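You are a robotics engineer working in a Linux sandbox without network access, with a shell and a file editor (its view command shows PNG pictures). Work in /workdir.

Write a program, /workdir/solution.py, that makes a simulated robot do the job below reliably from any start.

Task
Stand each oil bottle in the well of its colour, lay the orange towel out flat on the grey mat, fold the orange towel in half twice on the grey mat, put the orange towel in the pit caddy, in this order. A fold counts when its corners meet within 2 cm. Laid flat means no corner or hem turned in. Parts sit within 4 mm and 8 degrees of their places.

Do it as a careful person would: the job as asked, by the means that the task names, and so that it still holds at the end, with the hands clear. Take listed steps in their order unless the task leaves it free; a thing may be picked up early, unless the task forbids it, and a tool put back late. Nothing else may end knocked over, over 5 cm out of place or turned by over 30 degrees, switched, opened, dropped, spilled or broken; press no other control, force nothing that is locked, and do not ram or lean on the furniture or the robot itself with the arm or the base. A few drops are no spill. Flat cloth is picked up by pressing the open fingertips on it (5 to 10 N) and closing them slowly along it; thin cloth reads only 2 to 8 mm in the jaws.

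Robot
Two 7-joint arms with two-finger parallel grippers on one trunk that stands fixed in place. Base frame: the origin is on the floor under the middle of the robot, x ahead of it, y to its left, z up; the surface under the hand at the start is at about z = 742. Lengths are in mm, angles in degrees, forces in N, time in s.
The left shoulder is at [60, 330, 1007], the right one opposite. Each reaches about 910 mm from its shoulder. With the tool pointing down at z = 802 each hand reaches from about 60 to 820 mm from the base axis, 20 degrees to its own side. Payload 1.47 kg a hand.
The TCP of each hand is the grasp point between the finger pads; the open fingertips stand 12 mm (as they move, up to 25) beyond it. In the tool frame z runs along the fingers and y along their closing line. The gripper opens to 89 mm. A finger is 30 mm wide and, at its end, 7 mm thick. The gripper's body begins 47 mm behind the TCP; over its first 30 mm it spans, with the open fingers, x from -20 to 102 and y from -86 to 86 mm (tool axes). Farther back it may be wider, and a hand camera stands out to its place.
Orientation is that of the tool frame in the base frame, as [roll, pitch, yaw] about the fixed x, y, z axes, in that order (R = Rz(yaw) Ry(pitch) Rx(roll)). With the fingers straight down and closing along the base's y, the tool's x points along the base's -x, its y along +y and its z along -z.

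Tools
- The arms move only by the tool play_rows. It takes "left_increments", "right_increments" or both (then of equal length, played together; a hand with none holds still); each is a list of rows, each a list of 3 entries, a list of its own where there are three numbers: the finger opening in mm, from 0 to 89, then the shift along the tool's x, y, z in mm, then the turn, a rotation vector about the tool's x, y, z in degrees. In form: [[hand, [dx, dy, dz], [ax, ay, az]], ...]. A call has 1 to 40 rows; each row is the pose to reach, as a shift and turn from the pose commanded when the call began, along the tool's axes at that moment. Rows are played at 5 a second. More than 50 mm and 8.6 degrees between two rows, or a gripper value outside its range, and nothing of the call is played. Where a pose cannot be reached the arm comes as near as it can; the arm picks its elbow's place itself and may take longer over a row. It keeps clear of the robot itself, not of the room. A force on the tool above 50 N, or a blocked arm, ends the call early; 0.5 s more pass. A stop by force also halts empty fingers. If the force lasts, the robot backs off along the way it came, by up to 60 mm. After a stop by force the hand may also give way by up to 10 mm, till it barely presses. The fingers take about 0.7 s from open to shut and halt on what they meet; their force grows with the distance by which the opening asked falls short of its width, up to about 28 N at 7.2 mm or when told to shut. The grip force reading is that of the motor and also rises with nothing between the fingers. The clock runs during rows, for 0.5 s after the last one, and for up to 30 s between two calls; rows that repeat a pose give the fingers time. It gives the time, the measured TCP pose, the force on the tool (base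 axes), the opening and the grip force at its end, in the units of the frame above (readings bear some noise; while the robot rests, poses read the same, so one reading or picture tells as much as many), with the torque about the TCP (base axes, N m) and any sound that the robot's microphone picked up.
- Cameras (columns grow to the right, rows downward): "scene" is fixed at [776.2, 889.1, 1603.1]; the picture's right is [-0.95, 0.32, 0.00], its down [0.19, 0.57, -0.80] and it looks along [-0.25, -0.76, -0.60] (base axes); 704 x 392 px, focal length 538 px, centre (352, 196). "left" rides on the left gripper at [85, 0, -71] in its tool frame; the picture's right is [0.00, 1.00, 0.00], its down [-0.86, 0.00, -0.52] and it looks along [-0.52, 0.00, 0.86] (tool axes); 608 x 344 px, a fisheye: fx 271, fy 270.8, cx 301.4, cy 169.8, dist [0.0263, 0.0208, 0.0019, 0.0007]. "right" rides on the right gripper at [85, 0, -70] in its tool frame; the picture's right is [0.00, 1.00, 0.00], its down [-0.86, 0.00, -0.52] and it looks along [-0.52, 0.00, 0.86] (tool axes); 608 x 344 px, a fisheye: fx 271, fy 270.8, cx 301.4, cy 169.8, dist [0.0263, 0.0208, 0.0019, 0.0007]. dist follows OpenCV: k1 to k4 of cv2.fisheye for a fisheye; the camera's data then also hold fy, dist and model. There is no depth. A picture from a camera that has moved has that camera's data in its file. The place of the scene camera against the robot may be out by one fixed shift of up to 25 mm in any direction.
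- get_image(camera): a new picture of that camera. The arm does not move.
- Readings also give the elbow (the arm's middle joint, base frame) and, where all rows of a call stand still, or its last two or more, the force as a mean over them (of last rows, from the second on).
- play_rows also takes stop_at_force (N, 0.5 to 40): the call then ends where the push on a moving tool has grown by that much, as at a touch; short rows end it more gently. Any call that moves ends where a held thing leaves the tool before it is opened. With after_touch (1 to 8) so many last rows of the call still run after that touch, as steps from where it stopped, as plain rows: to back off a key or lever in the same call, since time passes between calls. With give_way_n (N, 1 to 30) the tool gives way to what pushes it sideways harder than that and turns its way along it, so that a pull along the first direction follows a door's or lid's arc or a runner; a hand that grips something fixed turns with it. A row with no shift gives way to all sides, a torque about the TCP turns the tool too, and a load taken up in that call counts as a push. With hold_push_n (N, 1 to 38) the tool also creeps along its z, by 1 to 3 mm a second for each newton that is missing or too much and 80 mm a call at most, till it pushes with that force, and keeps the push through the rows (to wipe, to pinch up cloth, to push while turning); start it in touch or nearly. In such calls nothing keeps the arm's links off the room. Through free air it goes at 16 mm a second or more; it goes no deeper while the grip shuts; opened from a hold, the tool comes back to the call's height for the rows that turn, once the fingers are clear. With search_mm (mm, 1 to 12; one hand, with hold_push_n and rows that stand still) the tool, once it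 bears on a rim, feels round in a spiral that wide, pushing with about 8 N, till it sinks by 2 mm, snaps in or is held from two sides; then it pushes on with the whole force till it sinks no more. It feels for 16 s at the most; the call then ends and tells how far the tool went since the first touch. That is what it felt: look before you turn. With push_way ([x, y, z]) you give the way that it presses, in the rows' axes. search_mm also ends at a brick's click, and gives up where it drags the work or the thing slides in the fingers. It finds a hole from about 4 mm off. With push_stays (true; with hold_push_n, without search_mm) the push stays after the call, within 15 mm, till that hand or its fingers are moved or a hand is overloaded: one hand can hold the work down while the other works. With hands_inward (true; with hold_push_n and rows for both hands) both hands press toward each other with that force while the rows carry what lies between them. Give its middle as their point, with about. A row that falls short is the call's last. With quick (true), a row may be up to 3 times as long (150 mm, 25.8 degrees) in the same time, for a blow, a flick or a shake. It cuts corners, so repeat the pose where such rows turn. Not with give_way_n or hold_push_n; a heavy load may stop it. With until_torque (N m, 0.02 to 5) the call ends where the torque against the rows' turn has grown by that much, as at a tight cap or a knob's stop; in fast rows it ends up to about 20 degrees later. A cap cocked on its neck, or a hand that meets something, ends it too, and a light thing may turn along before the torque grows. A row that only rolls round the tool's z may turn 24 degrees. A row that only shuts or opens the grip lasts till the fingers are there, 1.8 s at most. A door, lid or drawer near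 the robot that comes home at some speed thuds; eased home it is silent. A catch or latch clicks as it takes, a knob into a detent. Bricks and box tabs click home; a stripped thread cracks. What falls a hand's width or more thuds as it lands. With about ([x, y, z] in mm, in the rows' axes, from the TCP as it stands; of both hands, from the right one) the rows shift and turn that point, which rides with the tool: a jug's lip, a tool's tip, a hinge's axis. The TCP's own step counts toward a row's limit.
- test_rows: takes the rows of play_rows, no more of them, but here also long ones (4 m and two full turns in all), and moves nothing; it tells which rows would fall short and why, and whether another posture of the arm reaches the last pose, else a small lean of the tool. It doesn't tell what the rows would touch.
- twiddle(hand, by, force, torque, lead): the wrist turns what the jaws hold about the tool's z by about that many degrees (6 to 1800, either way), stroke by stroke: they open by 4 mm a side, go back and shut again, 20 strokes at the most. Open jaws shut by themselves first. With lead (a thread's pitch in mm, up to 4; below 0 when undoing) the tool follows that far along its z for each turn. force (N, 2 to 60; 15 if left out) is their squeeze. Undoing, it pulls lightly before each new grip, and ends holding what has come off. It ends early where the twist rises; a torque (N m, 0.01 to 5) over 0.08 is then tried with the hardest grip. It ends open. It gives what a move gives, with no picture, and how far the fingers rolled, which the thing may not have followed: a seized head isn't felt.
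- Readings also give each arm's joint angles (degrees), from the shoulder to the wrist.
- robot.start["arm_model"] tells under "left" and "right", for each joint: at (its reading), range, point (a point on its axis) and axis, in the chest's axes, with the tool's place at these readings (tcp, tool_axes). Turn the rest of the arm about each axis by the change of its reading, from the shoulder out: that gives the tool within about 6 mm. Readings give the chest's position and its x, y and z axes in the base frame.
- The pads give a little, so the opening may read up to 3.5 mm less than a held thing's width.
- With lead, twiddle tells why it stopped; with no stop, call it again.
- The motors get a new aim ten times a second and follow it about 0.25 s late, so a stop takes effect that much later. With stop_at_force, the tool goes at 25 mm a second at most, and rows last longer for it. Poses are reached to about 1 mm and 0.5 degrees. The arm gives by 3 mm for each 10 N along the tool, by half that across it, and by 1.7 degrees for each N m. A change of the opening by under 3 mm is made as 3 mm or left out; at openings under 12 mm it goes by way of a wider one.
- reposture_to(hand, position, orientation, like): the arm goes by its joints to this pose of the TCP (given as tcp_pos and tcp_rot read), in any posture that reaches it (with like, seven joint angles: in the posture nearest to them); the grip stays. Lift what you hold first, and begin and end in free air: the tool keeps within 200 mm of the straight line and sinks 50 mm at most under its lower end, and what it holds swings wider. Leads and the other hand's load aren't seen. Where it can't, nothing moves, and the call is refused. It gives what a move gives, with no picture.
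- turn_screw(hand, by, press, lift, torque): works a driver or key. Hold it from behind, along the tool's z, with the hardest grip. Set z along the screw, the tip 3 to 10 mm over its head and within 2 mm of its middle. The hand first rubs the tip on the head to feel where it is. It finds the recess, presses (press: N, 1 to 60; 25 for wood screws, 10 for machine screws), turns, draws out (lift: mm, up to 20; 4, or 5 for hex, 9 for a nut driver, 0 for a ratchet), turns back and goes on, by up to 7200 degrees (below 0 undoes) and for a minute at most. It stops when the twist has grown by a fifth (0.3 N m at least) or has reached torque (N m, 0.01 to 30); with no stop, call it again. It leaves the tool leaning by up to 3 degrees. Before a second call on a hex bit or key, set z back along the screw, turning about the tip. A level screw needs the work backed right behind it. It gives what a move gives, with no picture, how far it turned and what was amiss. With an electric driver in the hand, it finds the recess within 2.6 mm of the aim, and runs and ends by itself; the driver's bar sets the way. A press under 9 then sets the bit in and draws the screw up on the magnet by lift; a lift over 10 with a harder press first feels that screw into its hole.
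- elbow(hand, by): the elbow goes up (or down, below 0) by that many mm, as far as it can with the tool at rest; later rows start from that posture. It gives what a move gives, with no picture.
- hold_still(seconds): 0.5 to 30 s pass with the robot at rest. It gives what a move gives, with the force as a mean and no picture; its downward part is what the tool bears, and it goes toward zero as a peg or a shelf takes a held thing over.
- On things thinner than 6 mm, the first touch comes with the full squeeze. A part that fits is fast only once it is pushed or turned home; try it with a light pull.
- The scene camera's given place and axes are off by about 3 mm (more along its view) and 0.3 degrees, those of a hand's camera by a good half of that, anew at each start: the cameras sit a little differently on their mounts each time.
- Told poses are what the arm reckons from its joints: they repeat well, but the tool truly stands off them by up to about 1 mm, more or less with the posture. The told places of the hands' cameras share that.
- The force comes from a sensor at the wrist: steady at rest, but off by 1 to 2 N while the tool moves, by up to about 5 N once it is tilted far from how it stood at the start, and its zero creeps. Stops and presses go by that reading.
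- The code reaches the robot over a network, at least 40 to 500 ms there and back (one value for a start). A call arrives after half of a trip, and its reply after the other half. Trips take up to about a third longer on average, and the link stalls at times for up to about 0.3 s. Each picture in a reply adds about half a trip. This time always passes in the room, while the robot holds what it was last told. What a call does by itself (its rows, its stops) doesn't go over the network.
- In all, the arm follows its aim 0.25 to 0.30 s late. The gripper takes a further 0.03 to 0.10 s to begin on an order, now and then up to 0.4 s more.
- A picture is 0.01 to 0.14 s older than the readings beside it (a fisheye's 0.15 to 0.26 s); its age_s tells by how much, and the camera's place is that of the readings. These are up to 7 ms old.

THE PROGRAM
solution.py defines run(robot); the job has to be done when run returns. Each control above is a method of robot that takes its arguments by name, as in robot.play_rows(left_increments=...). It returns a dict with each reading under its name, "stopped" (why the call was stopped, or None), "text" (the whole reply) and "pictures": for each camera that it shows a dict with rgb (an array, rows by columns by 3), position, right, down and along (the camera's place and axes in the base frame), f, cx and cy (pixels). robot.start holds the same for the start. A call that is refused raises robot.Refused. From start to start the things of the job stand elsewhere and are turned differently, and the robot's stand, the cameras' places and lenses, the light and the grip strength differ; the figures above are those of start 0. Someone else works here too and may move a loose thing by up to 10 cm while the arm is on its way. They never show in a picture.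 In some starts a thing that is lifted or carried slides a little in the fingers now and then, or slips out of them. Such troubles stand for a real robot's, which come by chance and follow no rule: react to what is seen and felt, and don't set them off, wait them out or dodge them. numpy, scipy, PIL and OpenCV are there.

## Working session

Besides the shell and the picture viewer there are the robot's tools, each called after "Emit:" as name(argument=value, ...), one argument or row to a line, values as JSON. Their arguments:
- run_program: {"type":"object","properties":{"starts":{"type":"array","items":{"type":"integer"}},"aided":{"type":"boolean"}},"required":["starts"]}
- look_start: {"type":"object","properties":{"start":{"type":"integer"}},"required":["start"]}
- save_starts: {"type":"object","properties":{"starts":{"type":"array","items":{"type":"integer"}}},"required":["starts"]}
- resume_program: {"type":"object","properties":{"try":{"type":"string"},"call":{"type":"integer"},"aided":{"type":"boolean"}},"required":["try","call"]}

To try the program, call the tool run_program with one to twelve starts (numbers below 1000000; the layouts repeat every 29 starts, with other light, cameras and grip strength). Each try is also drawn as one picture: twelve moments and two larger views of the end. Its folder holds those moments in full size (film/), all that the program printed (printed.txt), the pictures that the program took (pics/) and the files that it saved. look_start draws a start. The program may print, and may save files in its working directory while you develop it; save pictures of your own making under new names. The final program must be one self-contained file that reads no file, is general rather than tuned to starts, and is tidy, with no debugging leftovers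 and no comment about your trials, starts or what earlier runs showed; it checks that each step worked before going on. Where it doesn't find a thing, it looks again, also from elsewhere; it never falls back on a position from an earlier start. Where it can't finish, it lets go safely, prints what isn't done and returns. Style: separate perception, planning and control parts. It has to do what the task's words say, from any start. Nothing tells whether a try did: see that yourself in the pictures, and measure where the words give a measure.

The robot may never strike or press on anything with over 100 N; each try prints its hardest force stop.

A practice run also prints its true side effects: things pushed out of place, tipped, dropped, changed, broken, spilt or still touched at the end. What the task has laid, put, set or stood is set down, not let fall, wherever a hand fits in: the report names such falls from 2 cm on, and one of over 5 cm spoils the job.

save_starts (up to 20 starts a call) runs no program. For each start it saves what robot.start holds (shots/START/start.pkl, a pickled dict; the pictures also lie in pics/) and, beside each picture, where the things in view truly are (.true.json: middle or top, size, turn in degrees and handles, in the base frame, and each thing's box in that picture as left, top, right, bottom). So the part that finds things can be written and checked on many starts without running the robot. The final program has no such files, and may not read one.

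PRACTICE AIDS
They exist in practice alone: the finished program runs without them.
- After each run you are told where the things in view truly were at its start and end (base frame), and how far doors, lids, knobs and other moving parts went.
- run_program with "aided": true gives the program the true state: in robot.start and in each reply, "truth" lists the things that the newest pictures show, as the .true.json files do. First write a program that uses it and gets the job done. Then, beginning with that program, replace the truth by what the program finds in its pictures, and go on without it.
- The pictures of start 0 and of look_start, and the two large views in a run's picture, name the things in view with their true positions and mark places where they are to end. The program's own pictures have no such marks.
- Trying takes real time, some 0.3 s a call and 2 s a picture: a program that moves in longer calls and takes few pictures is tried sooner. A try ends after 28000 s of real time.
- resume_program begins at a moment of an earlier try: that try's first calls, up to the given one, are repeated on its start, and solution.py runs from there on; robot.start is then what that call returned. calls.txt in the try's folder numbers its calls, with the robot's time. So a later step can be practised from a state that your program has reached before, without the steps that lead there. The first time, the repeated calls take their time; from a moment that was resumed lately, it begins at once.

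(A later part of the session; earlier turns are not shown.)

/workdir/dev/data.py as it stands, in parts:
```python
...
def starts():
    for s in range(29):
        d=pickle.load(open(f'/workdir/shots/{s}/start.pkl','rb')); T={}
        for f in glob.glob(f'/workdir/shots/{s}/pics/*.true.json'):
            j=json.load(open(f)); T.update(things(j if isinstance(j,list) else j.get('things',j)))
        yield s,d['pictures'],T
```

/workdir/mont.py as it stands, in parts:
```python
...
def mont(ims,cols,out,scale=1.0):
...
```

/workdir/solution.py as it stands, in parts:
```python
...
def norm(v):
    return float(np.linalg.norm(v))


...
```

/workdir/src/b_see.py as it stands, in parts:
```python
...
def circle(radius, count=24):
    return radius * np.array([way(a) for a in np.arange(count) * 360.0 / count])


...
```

```bash
cd /workdir; cat dev/e20.py; cat dev/e21.py; cat dev/ctl1.py
```

```text
def run(robot):
    A=Arms(robot)
    A.unwind('right',rest_pose('right')); A.unwind('left',view_pose('left',(600,120),430,0)); A.wait(0.5)
    p=A.picture('left'); rings=find_rings(p,(620,100),330)
    row=find_row(rings)
    mid=row[2].xy if row else np.array([750,50.])
    p=A.look('left',view_pose('left',mid,300)); row=find_row(find_rings(p,mid,250)); caddy=read_caddy(p,row)
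    B=find_standing(p,mid,250); dbg(caddy,B)
    offs=[(0,0),(1.5,0),(0,2.5),(-3.5,0),(0,-5)]
    g=plan_bottle(caddy,B['blue'],'red',['left'])
    order=caddy.order if way(g.place_yaw)@caddy.row>0 else caddy.order[::-1]
    for c,off in zip(order,offs):
        xy=B[c]; g=plan_bottle(caddy,xy,c,['left']); h=g.hand; dbg(c,g)
        p=A.look(h,drawn_in(h,bottle_pose(g,xy,g.pick_yaw,OVER_BOTTLES,46)))
        xy=find_standing(p,xy,60)[c]; e=xy-true(c+' capped oil')['centre'][:2]
        A.move({h:[bottle_pose(g,xy,g.pick_yaw,60,46),bottle_pose(g,xy,g.pick_yaw,0,46)]},step=15)
        A.set_grip([h],0,least=3)
        A.move({h:bottle_pose(g,xy,g.pick_yaw,OVER_BOTTLES,0)},step=25)
        w=caddy.well(c)
        p=A.look(h,bottle_pose(g,w,g.place_yaw,OVER_BOTTLES,0))
        rings=[r for r in find_rings(p,w,60) if norm(r.xy-w)<10]; w2=rings[0].xy
        X=way(g.place_yaw); Y=-left_of(X)
        w3=w2+off[0]*X+off[1]*Y
        A.move({h:bottle_pose(g,w3,g.place_yaw,RIM-FLOOR+6,0)},step=20,rest=1)
        ok=A.move({h:bottle_pose(g,w3,g.place_yaw,RIM-FLOOR-10,0)},step=2,stop_at_force=3)
        z1=A.pose(h).pos[2]; F1=A.force(h)
        if not ok: A.move({h:A.pose(h)},least=2,hold_push_n=8,search_mm=6)
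        else: A.move({h:bottle_pose(g,w3,g.place_yaw,-4,0)},step=3,stop_at_force=4)
        end=A.pose(h).pos; F=A.force(h)
        A.set_grip([h],40,least=2)
        A.shift([h],z=70,step=25); A.picture(h)
        t=true(c+' capped oil'); t2=np.array(t['centre'][:2])
        print(c[0],'pitch',g.pitch,'pickerr',r1([e@way(g.pick_yaw),-e@left_of(way(g.pick_yaw))]),'off',off,ok,z1,r1(F1),'end',r1([(end[:2]-w2)@X,(end[:2]-w2)@Y,end[2]]),r1(F),'true-ring',r1([(t2-w2)@X,(t2-w2)@Y]),t['centre'][2],t['tilt'])
    A.look('left',view_pose('left',caddy.middle,300))
def run(robot):
    A=Arms(robot)
    A.unwind('right',rest_pose('right')); A.unwind('left',view_pose('left',(600,120),430,0)); A.wait(0.5)
    p=A.picture('left'); rings=find_rings(p,(620,100),330)
    row=find_row(rings)
    mid=row[2].xy if row else np.array([750,50.])
    p=A.look('left',view_pose('left',mid,300)); row=find_row(find_rings(p,mid,250)); caddy=read_caddy(p,row)
    p=A.look('left',view_pose('left',caddy.tray-40*caddy.inward,300))
    B=find_standing(p,mid,250); dbg(caddy,B)
    g=plan_bottle(caddy,B['blue'],'red',['left'])
    order=caddy.order if way(g.place_yaw)@caddy.row>0 else caddy.order[::-1]
    for c in order[:2]:
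        xy=B[c]; g=plan_bottle(caddy,xy,c,['left']); h=g.hand; dbg(c,g)
        p=A.look(h,drawn_in(h,bottle_pose(g,xy,g.pick_yaw,OVER_BOTTLES,46)))
        xy=find_standing(p,xy,60)[c]; e=xy-true(c+' capped oil')['centre'][:2]
        A.move({h:[bottle_pose(g,xy,g.pick_yaw,60,46),bottle_pose(g,xy,g.pick_yaw,0,46)]},step=15)
        A.set_grip([h],0,least=3)
        ft=A.turn(h).inv().apply(np.r_[A.pose(h).pos[:2],FLOOR]-A.pose(h).pos)
        A.move({h:bottle_pose(g,xy,g.pick_yaw,OVER_BOTTLES,0)},step=25)
        w=caddy.well(c)
        p=A.look(h,bottle_pose(g,w,g.place_yaw,OVER_BOTTLES,0))
        rings=[r for r in find_rings(p,w,60) if norm(r.xy-w)<10]; w=rings[0].xy
        X=way(g.place_yaw); Y=-left_of(X); T=lambda v:r1([v@X,v@Y])
        out=[]; good=np.zeros(2)
        def measure():
            p=A.picture(h); foot=A.pose(h).pos+A.turn(h).apply(ft)
            m,(f,r,e1,e2)=miss_of_foot(p,foot,w,c); dbg('miss',T(m),'foot',T(f-foot[:2]),'ring',T(r-w),round(e1,2),round(e2,2)); return m
        A.move({h:bottle_pose(g,w,g.place_yaw,RIM-FLOOR+3,0)},step=20,rest=2)
        m=measure(); centre=A.pose(h).pos[:2]+m; print(c[0],'pick',T(e),'first miss',T(m))
        for off in ([(0,0),(0.7,0),(1.4,0),(-0.7,0),(-1.4,0),(2.1,0),(-2.1,0)] if c==order[0] else [(0,0),(0,0.7),(0,-0.7),(0,1.4),(0,-1.4)]):
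            q=centre+off[0]*X+off[1]*Y
            A.move({h:bottle_pose(g,q,g.place_yaw,RIM-FLOOR+3,0)},step=20,rest=2)
            m=measure(); p0=A.pose(h).pos
            ok=A.move({h:shifted(A.pose(h),z=-11)},step=1.5,stop_at_force=3)
            d=A.pose(h).pos[:2]-p0[:2]
            out.append((T(d-m),'IN' if ok else round(A.pose(h).pos[2],1)))
            if ok: good=q
            A.move({h:shifted(A.pose(h),z=p0[2]-A.pose(h).pos[2])})
        print(out)
        A.move({h:bottle_pose(g,xy,g.pick_yaw,OVER_BOTTLES,0)}); A.move({h:bottle_pose(g,xy,g.pick_yaw,0.5,0)},step=15); A.set_grip([h],44); A.shift([h],z=100)
import numpy as np, cv2, pickle, time
from collections import namedtuple
from scipy.spatial.transform import Rotation as Rot
HANDS=('left','right')
SH={'left':np.array([60,330,1007.]),'right':np.array([60,-330,1007.])}
TABLE=742.
def unit(v):
    v=np.asarray(v,float); return v/np.linalg.norm(v)
def wrap(a): return (a+180.)%360.-180.
def heading(v): return float(np.degrees(np.arctan2(v[1],v[0])))
def way(a): return np.array([np.cos(np.radians(a)),np.sin(np.radians(a))])
Pose=namedtuple('Pose','pos yaw lean grip')
def P(xy,z,yaw,grip,lean=(0,0)): return Pose(np.array([xy[0],xy[1],z],float),float(yaw),np.array(lean,float),float(grip))
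def rot(p):
    return Rot.from_rotvec([p.lean[1],-p.lean[0],0],degrees=True)*Rot.from_euler('xyz',[180,0,p.yaw],degrees=True)
def az(h,pos): return heading(np.asarray(pos)[:2]-SH[h][:2])
def roll(h,p): return wrap(p.yaw-az(h,p.pos))
def pick_yaw(h,xy,closing,prefer=None):
    """yaw whose closing line has the given heading"""
    c=[closing+90,closing-90]
    ok=[y for y in c if abs(wrap(y-az(h,xy)))<150]
    if prefer is None: return min(ok,key=lambda y:abs(wrap(y-az(h,xy))))
    return min(ok,key=lambda y:abs(wrap(y-az(h,xy))-wrap(prefer-az(h,xy))))
def stretch(h,p):
    z=rot(p).apply([0,0,1]); w=p.pos-247*z-SH[h]
    a=w@z; r=np.linalg.norm(w-a*z)
    return np.hypot(a,r-76)
class Bot:
    def __init__(s,robot):
        s.r=robot; s.last=robot.start; s.n=0; s.quiet=True
        s.grip={h:(0. if s.last[h+'_grasp_force']>10 else min(89.,round(s.last[h+'_gripper_width']))) for h in HANDS}
        s.truth=robot.start.get('truth')
    def R(s,h): return Rot.from_euler('xyz',s.last[h+'_tcp_rot'],degrees=True)
    def pose(s,h):
        R=s.R(h); z=R.apply([0,0,1]); r=np.hypot(z[0],z[1])
        lean=z[:2]/max(r,1e-9)*np.degrees(np.arctan2(r,-z[2]))
        x=(Rot.from_rotvec([lean[1],-lean[0],0],degrees=True).inv()*R).apply([1,0,0])
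        return Pose(np.array(s.last[h+'_tcp_pos'],float),heading(x),lean,s.grip[h])
    def mix(s,h,a,b,t):
        pos=a.pos+(b.pos-a.pos)*t; r0=roll(h,a); r1=roll(h,b)
        turn=(r1-r0)+wrap(az(h,b.pos)-az(h,a.pos))
        return Pose(pos,a.yaw+turn*t,a.lean+(b.lean-a.lean)*t,a.grip+(b.grip-a.grip)*t)
    def count(s,h,a,b,step):
        turn=(roll(h,b)-roll(h,a))+wrap(az(h,b.pos)-az(h,a.pos))
        ang=np.hypot(turn,np.linalg.norm(b.lean-a.lean))*(1+np.radians(max(np.linalg.norm(a.lean),np.linalg.norm(b.lean)))*0.3)
        return int(max(1,np.ceil(np.linalg.norm(b.pos-a.pos)/step),np.ceil(ang/8.)))
    def move(s,step=45,rows=1,**kw):
        wps={h:(kw.pop(h)) for h in HANDS if h in kw}
        wps={h:[s.pose(h)]+([w] if isinstance(w,Pose) else list(w)) for h,w in wps.items()}
        m=max(len(w) for w in wps.values()); wps={h:w+[w[-1]]*(m-len(w)) for h,w in wps.items()}
        path={h:[] for h in wps}
        for i in range(m-1):
            n=max([rows]+[s.count(h,w[i],w[i+1],step) for h,w in wps.items()])
            for h,w in wps.items(): path[h]+=[s.mix(h,w[i],w[i+1],k/n) for k in range(1,n+1)]
        return s.play(path,**kw)
    def play(s,path,**kw):
        n=len(next(iter(path.values())))
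        for i in range(0,n,40):
            a={}
            for h,p in path.items():
                inv=s.R(h).inv(); p0=np.array(s.last[h+'_tcp_pos'])
                a[h+'_increments']=[[float(np.clip(q.grip,0,89)),inv.apply(q.pos-p0).tolist(),(inv*rot(q)).as_rotvec(degrees=True).tolist()] for q in p[i:i+40]]
            s.last=s.r.play_rows(**a,**kw)
            for h,p in path.items():
                q=p[i:i+40][-1]; s.grip[h]=q.grip; mp=np.array(s.last[h+'_tcp_pos'])
                if not s.quiet or (np.linalg.norm(mp-q.pos)>6 and not kw) or (s.last['stopped'] and 'as much' not in s.last['stopped']): print(f"  t={s.last['time']} {h[0]} {mp.round(1)} err {(mp-q.pos).round(1)} {np.degrees((s.R(h).inv()*rot(q)).magnitude()):.1f}d F {s.last[h+'_force']} w {s.last[h+'_gripper_width']}/{s.last[h+'_grasp_force']} roll {roll(h,q):.0f} q {np.round(s.last[h+'_joint angles']).astype(int).tolist()} {(s.last['stopped'] or '')[:70]}")
            if s.last['stopped']: break
        return s.last
    def pic(s,cam,name=None):
        r=s.r.get_image(camera=cam); p=r['pictures'][cam]
        s.n+=1; s.truth=r.get('truth')
        pickle.dump({'pic':p,'truth':r.get('truth'),'read':{k:v for k,v in s.last.items() if k!='pictures'}},open(f'v_{s.n:02d}{name or ""}_{cam}.pkl','wb'))
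        t=s.true('orange towel')
        if t and name: print('  towel',name,t['own_corners'],t['lies_open'],t['top_z'])
        return p
    def true(s,name):
        for t in s.truth or []:
            if t['name']==name: return t
    def corners(s): return np.array(s.true('orange towel')['own_corners'])
    def pinch(s,spots,opening=44,force=7,hover=800,rows=4):
        """spots: hand -> (xy,yaw,lean)"""
        s.move(**{h:[s.pose(h)._replace(pos=np.r_[s.pose(h).pos[:2],max(s.pose(h).pos[2],hover+40)]),P(xy,hover+40,yaw,opening,lean),P(xy,hover,yaw,opening,lean)] for h,(xy,yaw,lean) in spots.items()})
        for h,(xy,yaw,lean) in spots.items():
            s.move(**{h:P(xy,745,yaw,opening,lean)},step=5,stop_at_force=3)
            s.move(**{h:s.pose(h)._replace(grip=0)},rows=rows,hold_push_n=force)
            print('  pinch',h,s.last['time'],s.last[h+'_tcp_pos'][2],s.last[h+'_gripper_width'],s.last[h+'_grasp_force'])
    def look(s,h,xy,name=None,height=380,yaw=None):
        yaw=(az(h,xy)+(-90 if h=='left' else 90)) if yaw is None else yaw
        lean=way(yaw)*22
        R=rot(P(xy,0,yaw,89,lean)); cam=np.array([xy[0],xy[1],TABLE+height])
        pos=cam-R.apply([85,0,-71])
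        s.move(**{h:P(pos[:2],pos[2],yaw,89,lean)})
        s.r.hold_still(seconds=0.5)
        return s.pic(h,name)
    def repost(s,h,p):
        a=az(h,p.pos); sg=-1 if h=='left' else 1
        like=[sg*a,10,0,100,0,80,-sg*roll(h,p)]
        s.last=s.r.reposture_to(hand=h,position=p.pos.tolist(),orientation=rot(p).as_euler('xyz',degrees=True).tolist(),like=like)
        if s.last['stopped']: print(f"  t={s.last['time']} repost {h[0]} {s.last[h+'_tcp_pos']} q {np.round(s.last[h+'_joint angles']).astype(int).tolist()} elbow {s.last[h+'_elbow']} {s.last['stopped']}")
def reach(h,xy,z,grip,rl=0,yaw=None,limit=630):
    a=az(h,xy)
    for l in range(0,91,2):
        p=P(xy,z,a+rl if yaw is None else yaw,grip,way(a)*l)
        if stretch(h,p)<limit: return p
    return p
def view(h,xy,height=380,rl=0):
    yaw=az(h,xy)+rl
    lean=way(yaw)*22
    R=rot(P(xy,0,yaw,89,lean)); cam=np.array([xy[0],xy[1],TABLE+height])
    pos=cam-R.apply([85,0,-71])
    return P(pos[:2],pos[2],yaw,89,lean)

def two(x,y,z,w,yl=0,yr=0): return dict(left=reach('left',(x,y+w/2),z,0,yaw=yl),right=reach('right',(x,y-w/2),z,0,yaw=yr))
def both(b,path,**kw): b.move(left=[p['left'] for p in path],right=[p['right'] for p in path],**kw)
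def grips(b): return [(b.last[h+'_gripper_width'],b.last[h+'_grasp_force']) for h in HANDS]
def release(b,hands=HANDS,back=(0,0,120),opening=40):
    b.move(**{h:b.pose(h)._replace(grip=opening) for h in hands},rows=3)
    b.move(**{h:b.pose(h)._replace(pos=b.pose(h).pos+back) for h in hands},step=25)
def pinch2(b,spots,opening=44,force=7,hover=790,rows=4):
    b.move(**{h:[P(xy,hover+60,yaw,opening,lean),P(xy,hover,yaw,opening,lean)] for h,(xy,yaw,lean) in spots.items()})
    b.move(**{h:P(xy,745,yaw,opening,lean) for h,(xy,yaw,lean) in spots.items()},step=5,stop_at_force=2.5)
    b.move(**{h:b.pose(h) for h in spots},rows=3,hold_push_n=force)
    print([ (b.last[h+'_tcp_pos'][2],b.last[h+'_force'][2]) for h in spots])
    b.move(**{h:b.pose(h)._replace(grip=0) for h in spots},rows=rows,hold_push_n=force)
    print('pinch',b.last['time'],[ (b.last[h+'_tcp_pos'][2],b.last[h+'_force'][2]) for h in spots],grips(b))
def pinch2(b,spots,opening=44,force=7,hover=790,rows=4,shift={}):
    b.move(**{h:[P(xy,hover+60,yaw,opening,lean),P(xy,hover,yaw,opening,lean)] for h,(xy,yaw,lean) in spots.items()})
    b.move(**{h:P(xy,745,yaw,opening,lean) for h,(xy,yaw,lean) in spots.items()},step=5,stop_at_force=2.5)
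    b.move(**{h:b.pose(h) for h in spots},rows=2,hold_push_n=force)
    b.move(**{h:b.pose(h)._replace(grip=0,pos=b.pose(h).pos+np.r_[shift.get(h,(0,0)),0]) for h in spots},rows=rows,hold_push_n=force)
    print('pinch',b.last['time'],[ (b.last[h+'_tcp_pos'],b.last[h+'_force']) for h in spots],grips(b))
def flip(b,h,src,dst,opening=44,force=8,inset=27,short=4,side=0,lean=45,apex=0.78,zend=790,pics=True,shift=True):
    """src: middle of the edge that moves, dst: middle of the edge it goes to"""
    u=unit(dst-src); L=np.linalg.norm(dst-src); n=np.array([-u[1],u[0]])
    yaw=pick_yaw(h,src,heading(u))
    p=src+u*inset; sh=u*(opening/2-4) if shift else u*0
    pinch2(b,{h:(p,yaw,(0,0))},opening=opening,force=force,rows=6,shift={h:sh})
    if pics: b.pic(h,'grip')
    a=inset+opening/2; r=L/2-a; mid=src+u*L/2
    path=[]
    for t in (0.2,0.35,0.5,0.65,0.8,0.92,1.0):
        l=lean*np.clip((t-0.35)/0.55,0,1)
        s=-r*np.cos(np.pi*t)-short*t; z=745+(zend-18-745)*t+apex*r*np.sin(np.pi*t)
        tip=mid+u*s+n*side*t
        path.append(P(tip+u*25*np.sin(np.radians(l)),z+25*np.cos(np.radians(l)),yaw,0,-u*l))
    b.move(**{h:path[:3]},step=15)
    if pics: b.pic('scene','hang');b.pic(h)
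    b.move(**{h:path[3:]},step=15)
    if pics: b.pic('scene','laid')
    print(grips(b))
    b.move(**{h:b.pose(h)._replace(grip=opening)},rows=3)
    b.move(**{h:b.pose(h)._replace(pos=b.pose(h).pos+np.r_[u*40,45])},step=15)
def look(h,pt,dist,yaw=None,tilt=21,limit=625):
    a=az(h,pt); yaw=a if yaw is None else yaw
    for extra in range(0,70,2):
        lean=tilt*way(yaw)+extra*way(a)
        R=rot(P(pt,0,yaw,89,lean)); ray=R.apply([-np.sin(np.radians(21)),0,np.cos(np.radians(21))])
        pos=np.asarray(pt,float)-dist*ray-R.apply([85,0,-71])
        p=P(pos[:2],pos[2],yaw,89,lean)
        if stretch(h,p)<limit: break
    return p
```

```bash
cd /workdir; cat dev/e8.py; echo ------; cat dev/e9.py; echo -----; cat dev/e14.py; echo -----; cat dev/e16.py; echo ----; cat dev/data.py; cat mont.py; cat last.sh; ls dev; ls runs | tail -40
```

```text
def run(robot):
    b=Bot(robot)
    b.pic('right'); m=np.array([565,-305,741]); x0=m[0]-247+45; y=m[1]+10
    c=b.corners()
    l,r=(0,1) if c[0][1]>c[1][1] else (1,0)
    u=unit(c[l][:2]-c[r][:2]); v=np.array([u[1],-u[0]]); yaw=heading(v)
    pl=c[l][:2]-u*20+v*13; pr=c[r][:2]+u*20+v*13
    b.move(left=P(pl,940,yaw,44),right=P(pr,940,yaw,44))
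    pinch2(b,{'left':(pl,yaw,(0,0)),'right':(pr,yaw,(0,0))},opening=42,shift={'left':-u*16,'right':u*16},rows=6)
    b.pic('right','grip'); b.pic('left')
    Y=dict(yl=0,yr=0)
    b.move(**two(x0+100,y,1140,180,**Y),step=30)
    b.move(**two(x0+100,y,1140,330,**Y),step=2,stop_at_force=1.5)
    w=b.last['left_tcp_pos'][1]-b.last['right_tcp_pos'][1]; print('width',w,grips(b))
    w-=6
    b.move(**two(x0+380,y,1135,w,**Y),step=30)
    robot.hold_still(seconds=1)
    b.pic('scene','hang')
    both(b,[two(x0+x,y,z,w,**Y) for x,z in [(290,1040),(200,950),(100,855),(20,784),(0,772)]],step=20)
    b.pic('right','laid'); print(grips(b))
    release(b,opening=44)
    b.move(left=reach('left',(400,300),1000,89),right=view('right',(x0+190,y),430))
    b.pic('right','laid')
------
def run(robot):
    b=Bot(robot)
    b.pic('right'); m=np.array([565,-305,741]); x0=m[0]-247+70; y=m[1]+30
    c=b.corners()[:,:2]
    ml=(c[1]+c[2])/2+[0,3]; mr=(c[0]+c[3])/2+[0,-3]
    u=unit(ml-mr); v=np.array([u[1],-u[0]]); yaw=heading(-u)
    pl=ml-u*20; pr=mr+u*20
    b.move(left=P(pl,940,yaw,44),right=P(pr,940,yaw,44))
    pinch2(b,{'left':(pl,yaw,(0,0)),'right':(pr,yaw,(0,0))},opening=44)
    b.pic('right','grip'); b.pic('left')
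    Y=dict(yl=-90,yr=-90); w=np.linalg.norm(pl-pr); mid=(pl+pr)/2
    b.move(**two(mid[0],mid[1],975,w,**Y),step=20)
    b.move(**two(x0+200,y,965,w,**Y),step=20)
    b.last=robot.hold_still(seconds=1)
    b.pic('scene','hang');b.pic('right')
    both(b,[two(x0+x,y,z,w,**Y) for x,z in [(160,920),(100,865),(20,792),(0,775)]],step=15)
    b.pic('right','laid'); print(grips(b))
    release(b,opening=30)
    b.move(left=reach('left',(400,300),1000,89),right=view('right',(x0+100,y),300))
    b.pic('right','laid')
-----
def run(robot):
    b=Bot(robot)
    b.pic('right')
    c=b.corners()[:,:2]
    u=unit(c[1]+c[2]-c[0]-c[3]); v=np.array([u[1],-u[0]])
    dst=(c[1]+c[2])/2-v*70; src=(c[0]+c[3])/2-v*70
    flip(b,'right',src,dst,force=9,short=4,inset=25,lean=50)
    b.move(right=view('right',dst-u*60,280))
    b.pic('right','laid')
-----
def run(robot):
    b=Bot(robot)
    b.pic('right')
    u=np.array([-1,0.]); p=np.array([377+36,-212.]); yaw=-90
    pinch2(b,{'right':(p,yaw,(0,0))},opening=64,force=10,rows=8,hover=810)
    b.pic('right','grip')
    b.move(right=[P(p-u*20,840,yaw,0),P(p-u*70,900,yaw,0),P(p-u*90,960,yaw,0)],step=15)
    b.last=robot.hold_still(seconds=1)
    b.pic('scene','hang'); b.pic('right'); print(grips(b))
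    q=p+[40,-100]
    b.move(right=P(q-u*120,950,yaw,0),step=25)
    b.move(right=[P(q+u*s,z,yaw,0,-u*l) for s,z,l in [(-110,915,5),(-70,865,15),(-30,822,25),(0,790,25)]],step=12)
    b.pic('scene','down')
    b.move(right=b.pose('right')._replace(grip=60),rows=5)
    b.move(right=P(q+u*15,880,yaw,60),step=15)
    b.move(right=view('right',q-u*50,280))
    b.pic('right','laid')
----
import json,glob,pickle,numpy as np,cv2
def load_png(f):
    j=json.load(open(f[:-4]+'.json')); j['rgb']=cv2.imread(f)[...,::-1].copy(); return j
def things(truth): return {(t['name'],'top' in t):t for t in truth}
def starts():
    for s in range(29):
        d=pickle.load(open(f'/workdir/shots/{s}/start.pkl','rb')); T={}
        for f in glob.glob(f'/workdir/shots/{s}/pics/*.true.json'):
            j=json.load(open(f)); T.update(things(j if isinstance(j,list) else j.get('things',j)))
        yield s,d['pictures'],T
import sys,cv2,numpy as np
def mont(ims,cols,out,scale=1.0):
    h=max(i.shape[0] for i in ims); w=max(i.shape[1] for i in ims)
    l=[]
    for i in ims:
        c=np.zeros((h,w,3),np.uint8); c[:i.shape[0],:i.shape[1]]=i; l.append(c)
    while len(l)%cols: l.append(np.zeros((h,w,3),np.uint8))
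    m=np.vstack([np.hstack(l[i:i+cols]) for i in range(0,len(l),cols)])
    if scale!=1: m=cv2.resize(m,None,fx=scale,fy=scale,interpolation=cv2.INTER_CUBIC if scale>1 else cv2.INTER_AREA)
    cv2.imwrite(out,m)
if __name__=='__main__':
    cols=int(sys.argv[1]); sc=float(sys.argv[2]); ims=[]
    for f in sys.argv[3:]:
        im=cv2.imread(f); cv2.putText(im,f.split('/')[-1][:-4],(5,18),0,0.55,(0,255,255),1,cv2.LINE_AA); ims.append(im)
    mont(ims,cols,'/workdir/pics/m.png',sc)
cd /workdir; n=${3:-1}; python3 mont.py ${1:-3} ${2:-1} $(for d in $(ls -dtr runs/* | tail -$n); do ls $d/pics/*.png | grep -v /000_; done); for d in $(ls -dtr runs/* | tail -$n); do tail -1 $d/calls.txt; done; date
ctl0.py
ctl1.py
data.py
e1.py
e10.py
e11.py
e12.py
e13.py
e14.py
e15.py
e16.py
e17.py
e2.py
e20.py
e21.py
e3.py
e4.py
e5.py
e6.py
e7.py
e8.py
e9.py
hook.py
003_start0
004_start20
005_start20
006_start0
006_start9
007_start0
008_start0
009_start0
010_start0
011_start0
012_start0
013_start0
014_start0
015_start0
016_start0
017_start0
018_start0
019_start0
020_start0
021_start0
022_start0
023_start0
023_start12
023_start21
023_start26
023_start7
023_start9
024_start0
024_start7
024_start9
025_start0
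025_start7
025_start9
```

```bash
cd /workdir; ls shots/0 shots/0/pics; cat shots/0/pics/*scene*.true.json | head -120; ls runs/023_*
```

```text
shots/0:
pics
start.pkl

shots/0/pics:
000_left.json
000_left.png
000_left.true.json
000_right.json
000_right.png
000_right.true.json
000_scene.json
000_scene.png
000_scene.true.json
{"time_s": 0.0, "things": [{"name": "pit caddy", "centre": [676.0, 47.0, 760.0], "size": [184.0, 274.0, 40.0], "yaw": -89.0, "tilt": 0, "foot_top_z": [740.0, 780.0], "box": [208, 232, 352, 333]}, {"name": "green capped oil", "centre": [625.0, -11.0, 791.0], "size": [26.0, 26.0, 95.0], "yaw": -89.0, "tilt": 0, "foot_top_z": [744.0, 839.0], "box": [288, 229, 300, 265]}, {"name": "yellow capped oil", "centre": [622.0, 101.0, 791.0], "size": [26.0, 26.0, 95.0], "yaw": -89.0, "tilt": 0, "foot_top_z": [744.0, 839.0], "box": [302, 263, 315, 297]}, {"name": "red capped oil", "centre": [674.0, 19.0, 791.0], "size": [26.0, 26.0, 95.0], "yaw": -89.0, "tilt": 0, "foot_top_z": [744.0, 839.0], "box": [269, 242, 282, 278]}, {"name": "blue capped oil", "centre": [624.0, 45.0, 791.0], "size": [26.0, 26.0, 95.0], "yaw": -89.0, "tilt": 0, "foot_top_z": [744.0, 839.0], "box": [295, 245, 307, 282]}, {"name": "purple capped oil", "centre": [673.0, 75.0, 791.0], "size": [26.0, 26.0, 95.0], "yaw": -89.0, "tilt": 0, "foot_top_z": [744.0, 839.0], "box": [275, 260, 290, 296]}, {"name": "orange towel", "centre": [386.0, 120.0, 760.0], "corners": [[333.0, 3.0, 753.0], [407.0, 7.0, 743.0], [489.0, 131.0, 750.0], [336.0, 226.0, 743.0]], "top_z": 803.0, "own_corners": [[385.0, 91.0, 743.0], [489.0, 131.0, 750.0], [405.0, 220.0, 757.0], [407.0, 7.0, 743.0]], "lies_open": 0.27, "box": [372, 234, 457, 309]}, {"name": "grey mat", "top": [565.0, -305.0, 741.0], "size": [474.0, 494.0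], "yaw": 90.0}, {"name": "pit caddy", "top": [696.0, 47.0, 744.0], "size": [176.0, 226.0], "yaw": 91.0}, {"name": "brown spares carton right bottom flap", "centre": [599.0, 415.0, 744.0], "handles": [[572.0, 438.0, 743.0]], "moves": "turns", "axis": [0.0, 1.0, -0.03], "pivot": [635.0, 415.0, 744.0], "now": -0.0, "shut_open": [90.0, 0.0]}, {"name": "red tape gun", "centre": [724.0, 252.0, 769.0], "size": [307.0, 125.0, 58.0], "yaw": 10.0, "tilt": 0, "foot_top_z": [740.0, 798.0], "handles": [[635.0, 219.0, 769.0]], "box": [184, 312, 347, 392]}]}runs/023_start0:
calls.txt
film
film.png
pics
printed.txt
solution.py
v_01_right.pkl
v_02_left.pkl
v_03_left.pkl
v_04_left.pkl
v_05_left.pkl
v_06_left.pkl
v_07_left.pkl
v_08_left.pkl

runs/023_start12:
calls.txt
film
film.png
pics
printed.txt
solution.py
v_01_right.pkl
v_02_left.pkl
v_03_left.pkl
v_04_left.pkl
v_05_left.pkl
v_06_left.pkl
v_07_left.pkl
v_08_left.pkl

runs/023_start21:
calls.txt
film
film.png
pics
printed.txt
solution.py
v_01_right.pkl
v_02_left.pkl
v_03_left.pkl
v_04_left.pkl
v_05_left.pkl
v_06_left.pkl
v_07_left.pkl
v_08_left.pkl

runs/023_start26:
calls.txt
film
film.png
pics
printed.txt
solution.py
v_01_right.pkl
v_02_left.pkl
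v_03_left.pkl
v_04_left.pkl
v_05_left.pkl
v_06_left.pkl
v_07_left.pkl
v_08_left.pkl

runs/023_start7:
calls.txt
film
film.png
pics
printed.txt
solution.py
v_01_right.pkl
v_02_left.pkl
v_03_left.pkl
v_04_left.pkl
v_05_left.pkl
v_06_left.pkl
v_07_left.pkl
v_08_left.pkl

runs/023_start9:
calls.txt
film
film.png
pics
printed.txt
solution.py
v_01_right.pkl
v_02_left.pkl
v_03_left.pkl
v_04_left.pkl
v_05_left.pkl
v_06_left.pkl
v_07_left.pkl
v_08_left.pkl
```

View /workdir/start0/pics/000_scene.png

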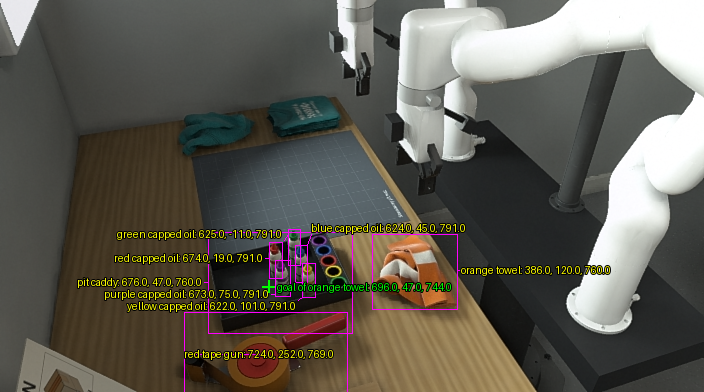

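```bash
cd /workdir; cat > dev/tab.py <<'E'
import sys; sys.path.insert(0,'dev')
from data import *
for s,p,T in starts():
    m=T.get(('grey mat',True)); c=T.get(('pit caddy',False)); tr=T.get(('pit caddy',True)); t=T.get(('orange towel',False))
    oc=np.array(t['own_corners']) if t else None
    print(s,'mat',m and m['top'][:2],m and m['yaw'],'caddy',c and c['centre'][:2],c and c['yaw'],'tray',tr and tr['top'][:2],'towel',t and t['centre'][:2],t and np.int32(oc[2:]).tolist(), t and round(np.linalg.norm(oc[2]-oc[3])))
E
python3 dev/tab.py
```

```text
0 mat [565.0, -305.0] 90.0 caddy [676.0, 47.0] -89.0 tray [696.0, 47.0] towel [386.0, 120.0] [[405, 220, 757], [407, 7, 743]] 213
1 mat [465.0, -255.0] 90.0 caddy [631.0, 4.0] -166.0 tray [636.0, -16.0] towel [323.0, 154.0] [[356, 238, 776], [361, 19, 743]] 222
2 mat [465.0, -205.0] 90.0 caddy [576.0, 67.0] 158.0 tray [568.0, 48.0] towel [279.0, 206.0] [[294, 303, 757], [359, 97, 743]] 216
3 mat [515.0, -305.0] 90.0 caddy [639.0, 53.0] -87.0 tray [659.0, 54.0] towel [344.0, 18.0] [[400, 90, 757], [358, -112, 766]] 207
4 mat [515.0, -155.0] 90.0 caddy [574.0, 115.0] 172.0 tray [572.0, 95.0] towel [284.0, 255.0] [[320, 332, 784], [330, 103, 764]] 230
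5 mat [465.0, -205.0] 90.0 caddy [588.0, 162.0] -90.0 tray [608.0, 162.0] towel [308.0, 214.0] [[200, 278, 743], [359, 115, 746]] 228
6 mat [515.0, -105.0] 90.0 caddy [679.0, 182.0] -75.0 tray [698.0, 187.0] towel [347.0, 299.0] [[374, 385, 769], [402, 175, 743]] 213
7 mat [465.0, -255.0] 90.0 caddy [524.0, 37.0] -166.0 tray [529.0, 17.0] towel [243.0, 109.0] [[304, 156, 759], [268, 2, 743]] 159
8 mat [515.0, -255.0] 90.0 caddy [716.0, 80.0] -100.0 tray [735.0, 76.0] towel [318.0, 158.0] [[381, 230, 794], [320, 6, 751]] 236
9 mat [565.0, -105.0] 90.0 caddy [708.0, 249.0] -87.0 tray [728.0, 250.0] towel [366.0, 283.0] [[383, 374, 758], [446, 166, 744]] 218
10 mat [515.0, -205.0] 90.0 caddy [575.0, 100.0] 179.0 tray [574.0, 80.0] towel [346.0, 224.0] [[270, 304, 748], [353, 107, 782]] 216
11 mat [615.0, -205.0] 90.0 caddy [742.0, 153.0] -91.0 tray [762.0, 152.0] towel [460.0, 227.0] [[486, 316, 791], [509, 102, 743]] 221
12 mat [515.0, -305.0] 90.0 caddy [643.0, -43.0] -139.0 tray [656.0, -58.0] towel [338.0, 22.0] [[346, 116, 756], [374, -113, 744]] 231
13 mat [615.0, -205.0] 90.0 caddy [679.0, 99.0] -176.0 tray [681.0, 79.0] towel [420.0, 191.0] [[355, 242, 788], [482, 80, 743]] 211
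14 mat [565.0, -105.0] 90.0 caddy [647.0, 188.0] 9.0 tray [644.0, 207.0] towel [390.0, 329.0] [[402, 430, 783], [462, 247, 743]] 197
15 mat [565.0, -155.0] 90.0 caddy [626.0, 98.0] -85.0 tray [646.0, 99.0] towel [377.0, 258.0] [[409, 333, 758], [429, 130, 743]] 205
16 mat [565.0, -155.0] 90.0 caddy [735.0, 143.0] -123.0 tray [752.0, 132.0] towel [369.0, 294.0] [[378, 371, 763], [443, 231, 752]] 155
17 mat [565.0, -155.0] 90.0 caddy [724.0, 194.0] -91.0 tray [744.0, 194.0] towel [380.0, 258.0] [[303, 271, 774], [424, 118, 750]] 197
18 mat [515.0, -255.0] 90.0 caddy [645.0, 30.0] 76.0 tray [625.0, 34.0] towel [337.0, 67.0] [[384, 154, 772], [397, -41, 744]] 197
19 mat [465.0, -305.0] 90.0 caddy [545.0, -20.0] -175.0 tray [547.0, -40.0] towel [307.0, 91.0] [[344, 165, 775], [330, -63, 759]] 229
20 mat [465.0, -105.0] 90.0 caddy [588.0, 262.0] -90.0 tray [608.0, 262.0] towel [258.0, 333.0] [[317, 398, 755], [260, 205, 771]] 202
21 mat [615.0, -155.0] 90.0 caddy [678.0, 102.0] 78.0 tray [658.0, 106.0] towel [418.0, 245.0] [[478, 308, 784], [381, 90, 761]] 240
22 mat [565.0, -155.0] 90.0 caddy [695.0, 163.0] -98.0 tray [715.0, 160.0] towel [337.0, 214.0] [[264, 244, 756], [424, 136, 743]] 193
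23 mat [465.0, -105.0] 90.0 caddy [686.0, 209.0] -179.0 tray [686.0, 189.0] towel [322.0, 206.0] [[255, 205, 766], [421, 112, 744]] 192
24 mat [465.0, -255.0] 90.0 caddy [633.0, 51.0] 178.0 tray [633.0, 30.0] towel [283.0, 153.0] [[217, 189, 793], [295, 7, 750]] 203
25 mat [565.0, -255.0] 90.0 caddy [705.0, 103.0] -86.0 tray [725.0, 104.0] towel [399.0, 68.0] [[439, 156, 771], [443, -71, 745]] 229
26 mat [565.0, -255.0] 90.0 caddy [671.0, 30.0] -21.0 tray [678.0, 49.0] towel [379.0, 120.0] [[411, 195, 755], [423, -12, 743]] 208
27 mat [465.0, -255.0] 90.0 caddy [672.0, 86.0] -92.0 tray [692.0, 85.0] towel [297.0, 151.0] [[298, 241, 751], [388, 66, 743]] 197
28 mat [515.0, -255.0] 90.0 caddy [612.0, 76.0] -104.0 tray [631.0, 72.0] towel [299.0, 170.0] [[360, 228, 771], [285, 30, 743]] 214
```

```bash
cd /workdir; cat > dev/lay.py <<'E'
import sys; sys.path.insert(0,'dev')
from data import *
sys.path.insert(0,'.')
from mont import mont
ims=[]
k=0.28
def px(p): return (int((650-p[1])*k),int((1000-p[0])*k))
def rect(im,c,size,yaw,col):
    a=np.radians(yaw); u=np.array([np.cos(a),np.sin(a)]); v=np.array([-u[1],u[0]])
    P=[np.array(c[:2])+i*u*size[0]/2+j*v*size[1]/2 for i,j in((-1,-1),(1,-1),(1,1),(-1,1))]
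    cv2.polylines(im,[np.int32([px(p) for p in P])],True,col,1)
for s,p,T in starts():
    im=np.full((int(900*k),int(1350*k),3),255,np.uint8)
    for (n,top),t in T.items():
        if n=='grey mat': rect(im,t['top'],t['size'],t['yaw'],(120,120,120))
        elif n=='pit caddy' and top: rect(im,t['top'],t['size'],t['yaw'],(0,160,0))
        elif n=='orange towel':
            cv2.polylines(im,[np.int32([px(p) for p in t['corners']])],True,(0,120,255),1)
            for i,c in enumerate(t['own_corners']): cv2.putText(im,str(i),px(c),0,0.35,(0,0,255))
        elif 'size' in t and 'centre' in t and 'yaw' in t: rect(im,t['centre'],t['size'],t['yaw'],(0,0,0) if 'caddy' in n else (200,0,200))
        elif 'corners' in t: cv2.polylines(im,[np.int32([px(p) for p in t['corners']])],True,(160,160,0),1)
    for y in(330,-330): cv2.circle(im,px((60,y)),int(716*k),(255,200,200),1)
    cv2.putText(im,str(s),(5,15),0,0.5,(0,0,0)); ims.append(im)
mont(ims,5,'pics/m.png')
E
python3 dev/lay.py
```

```text
(no output)
```

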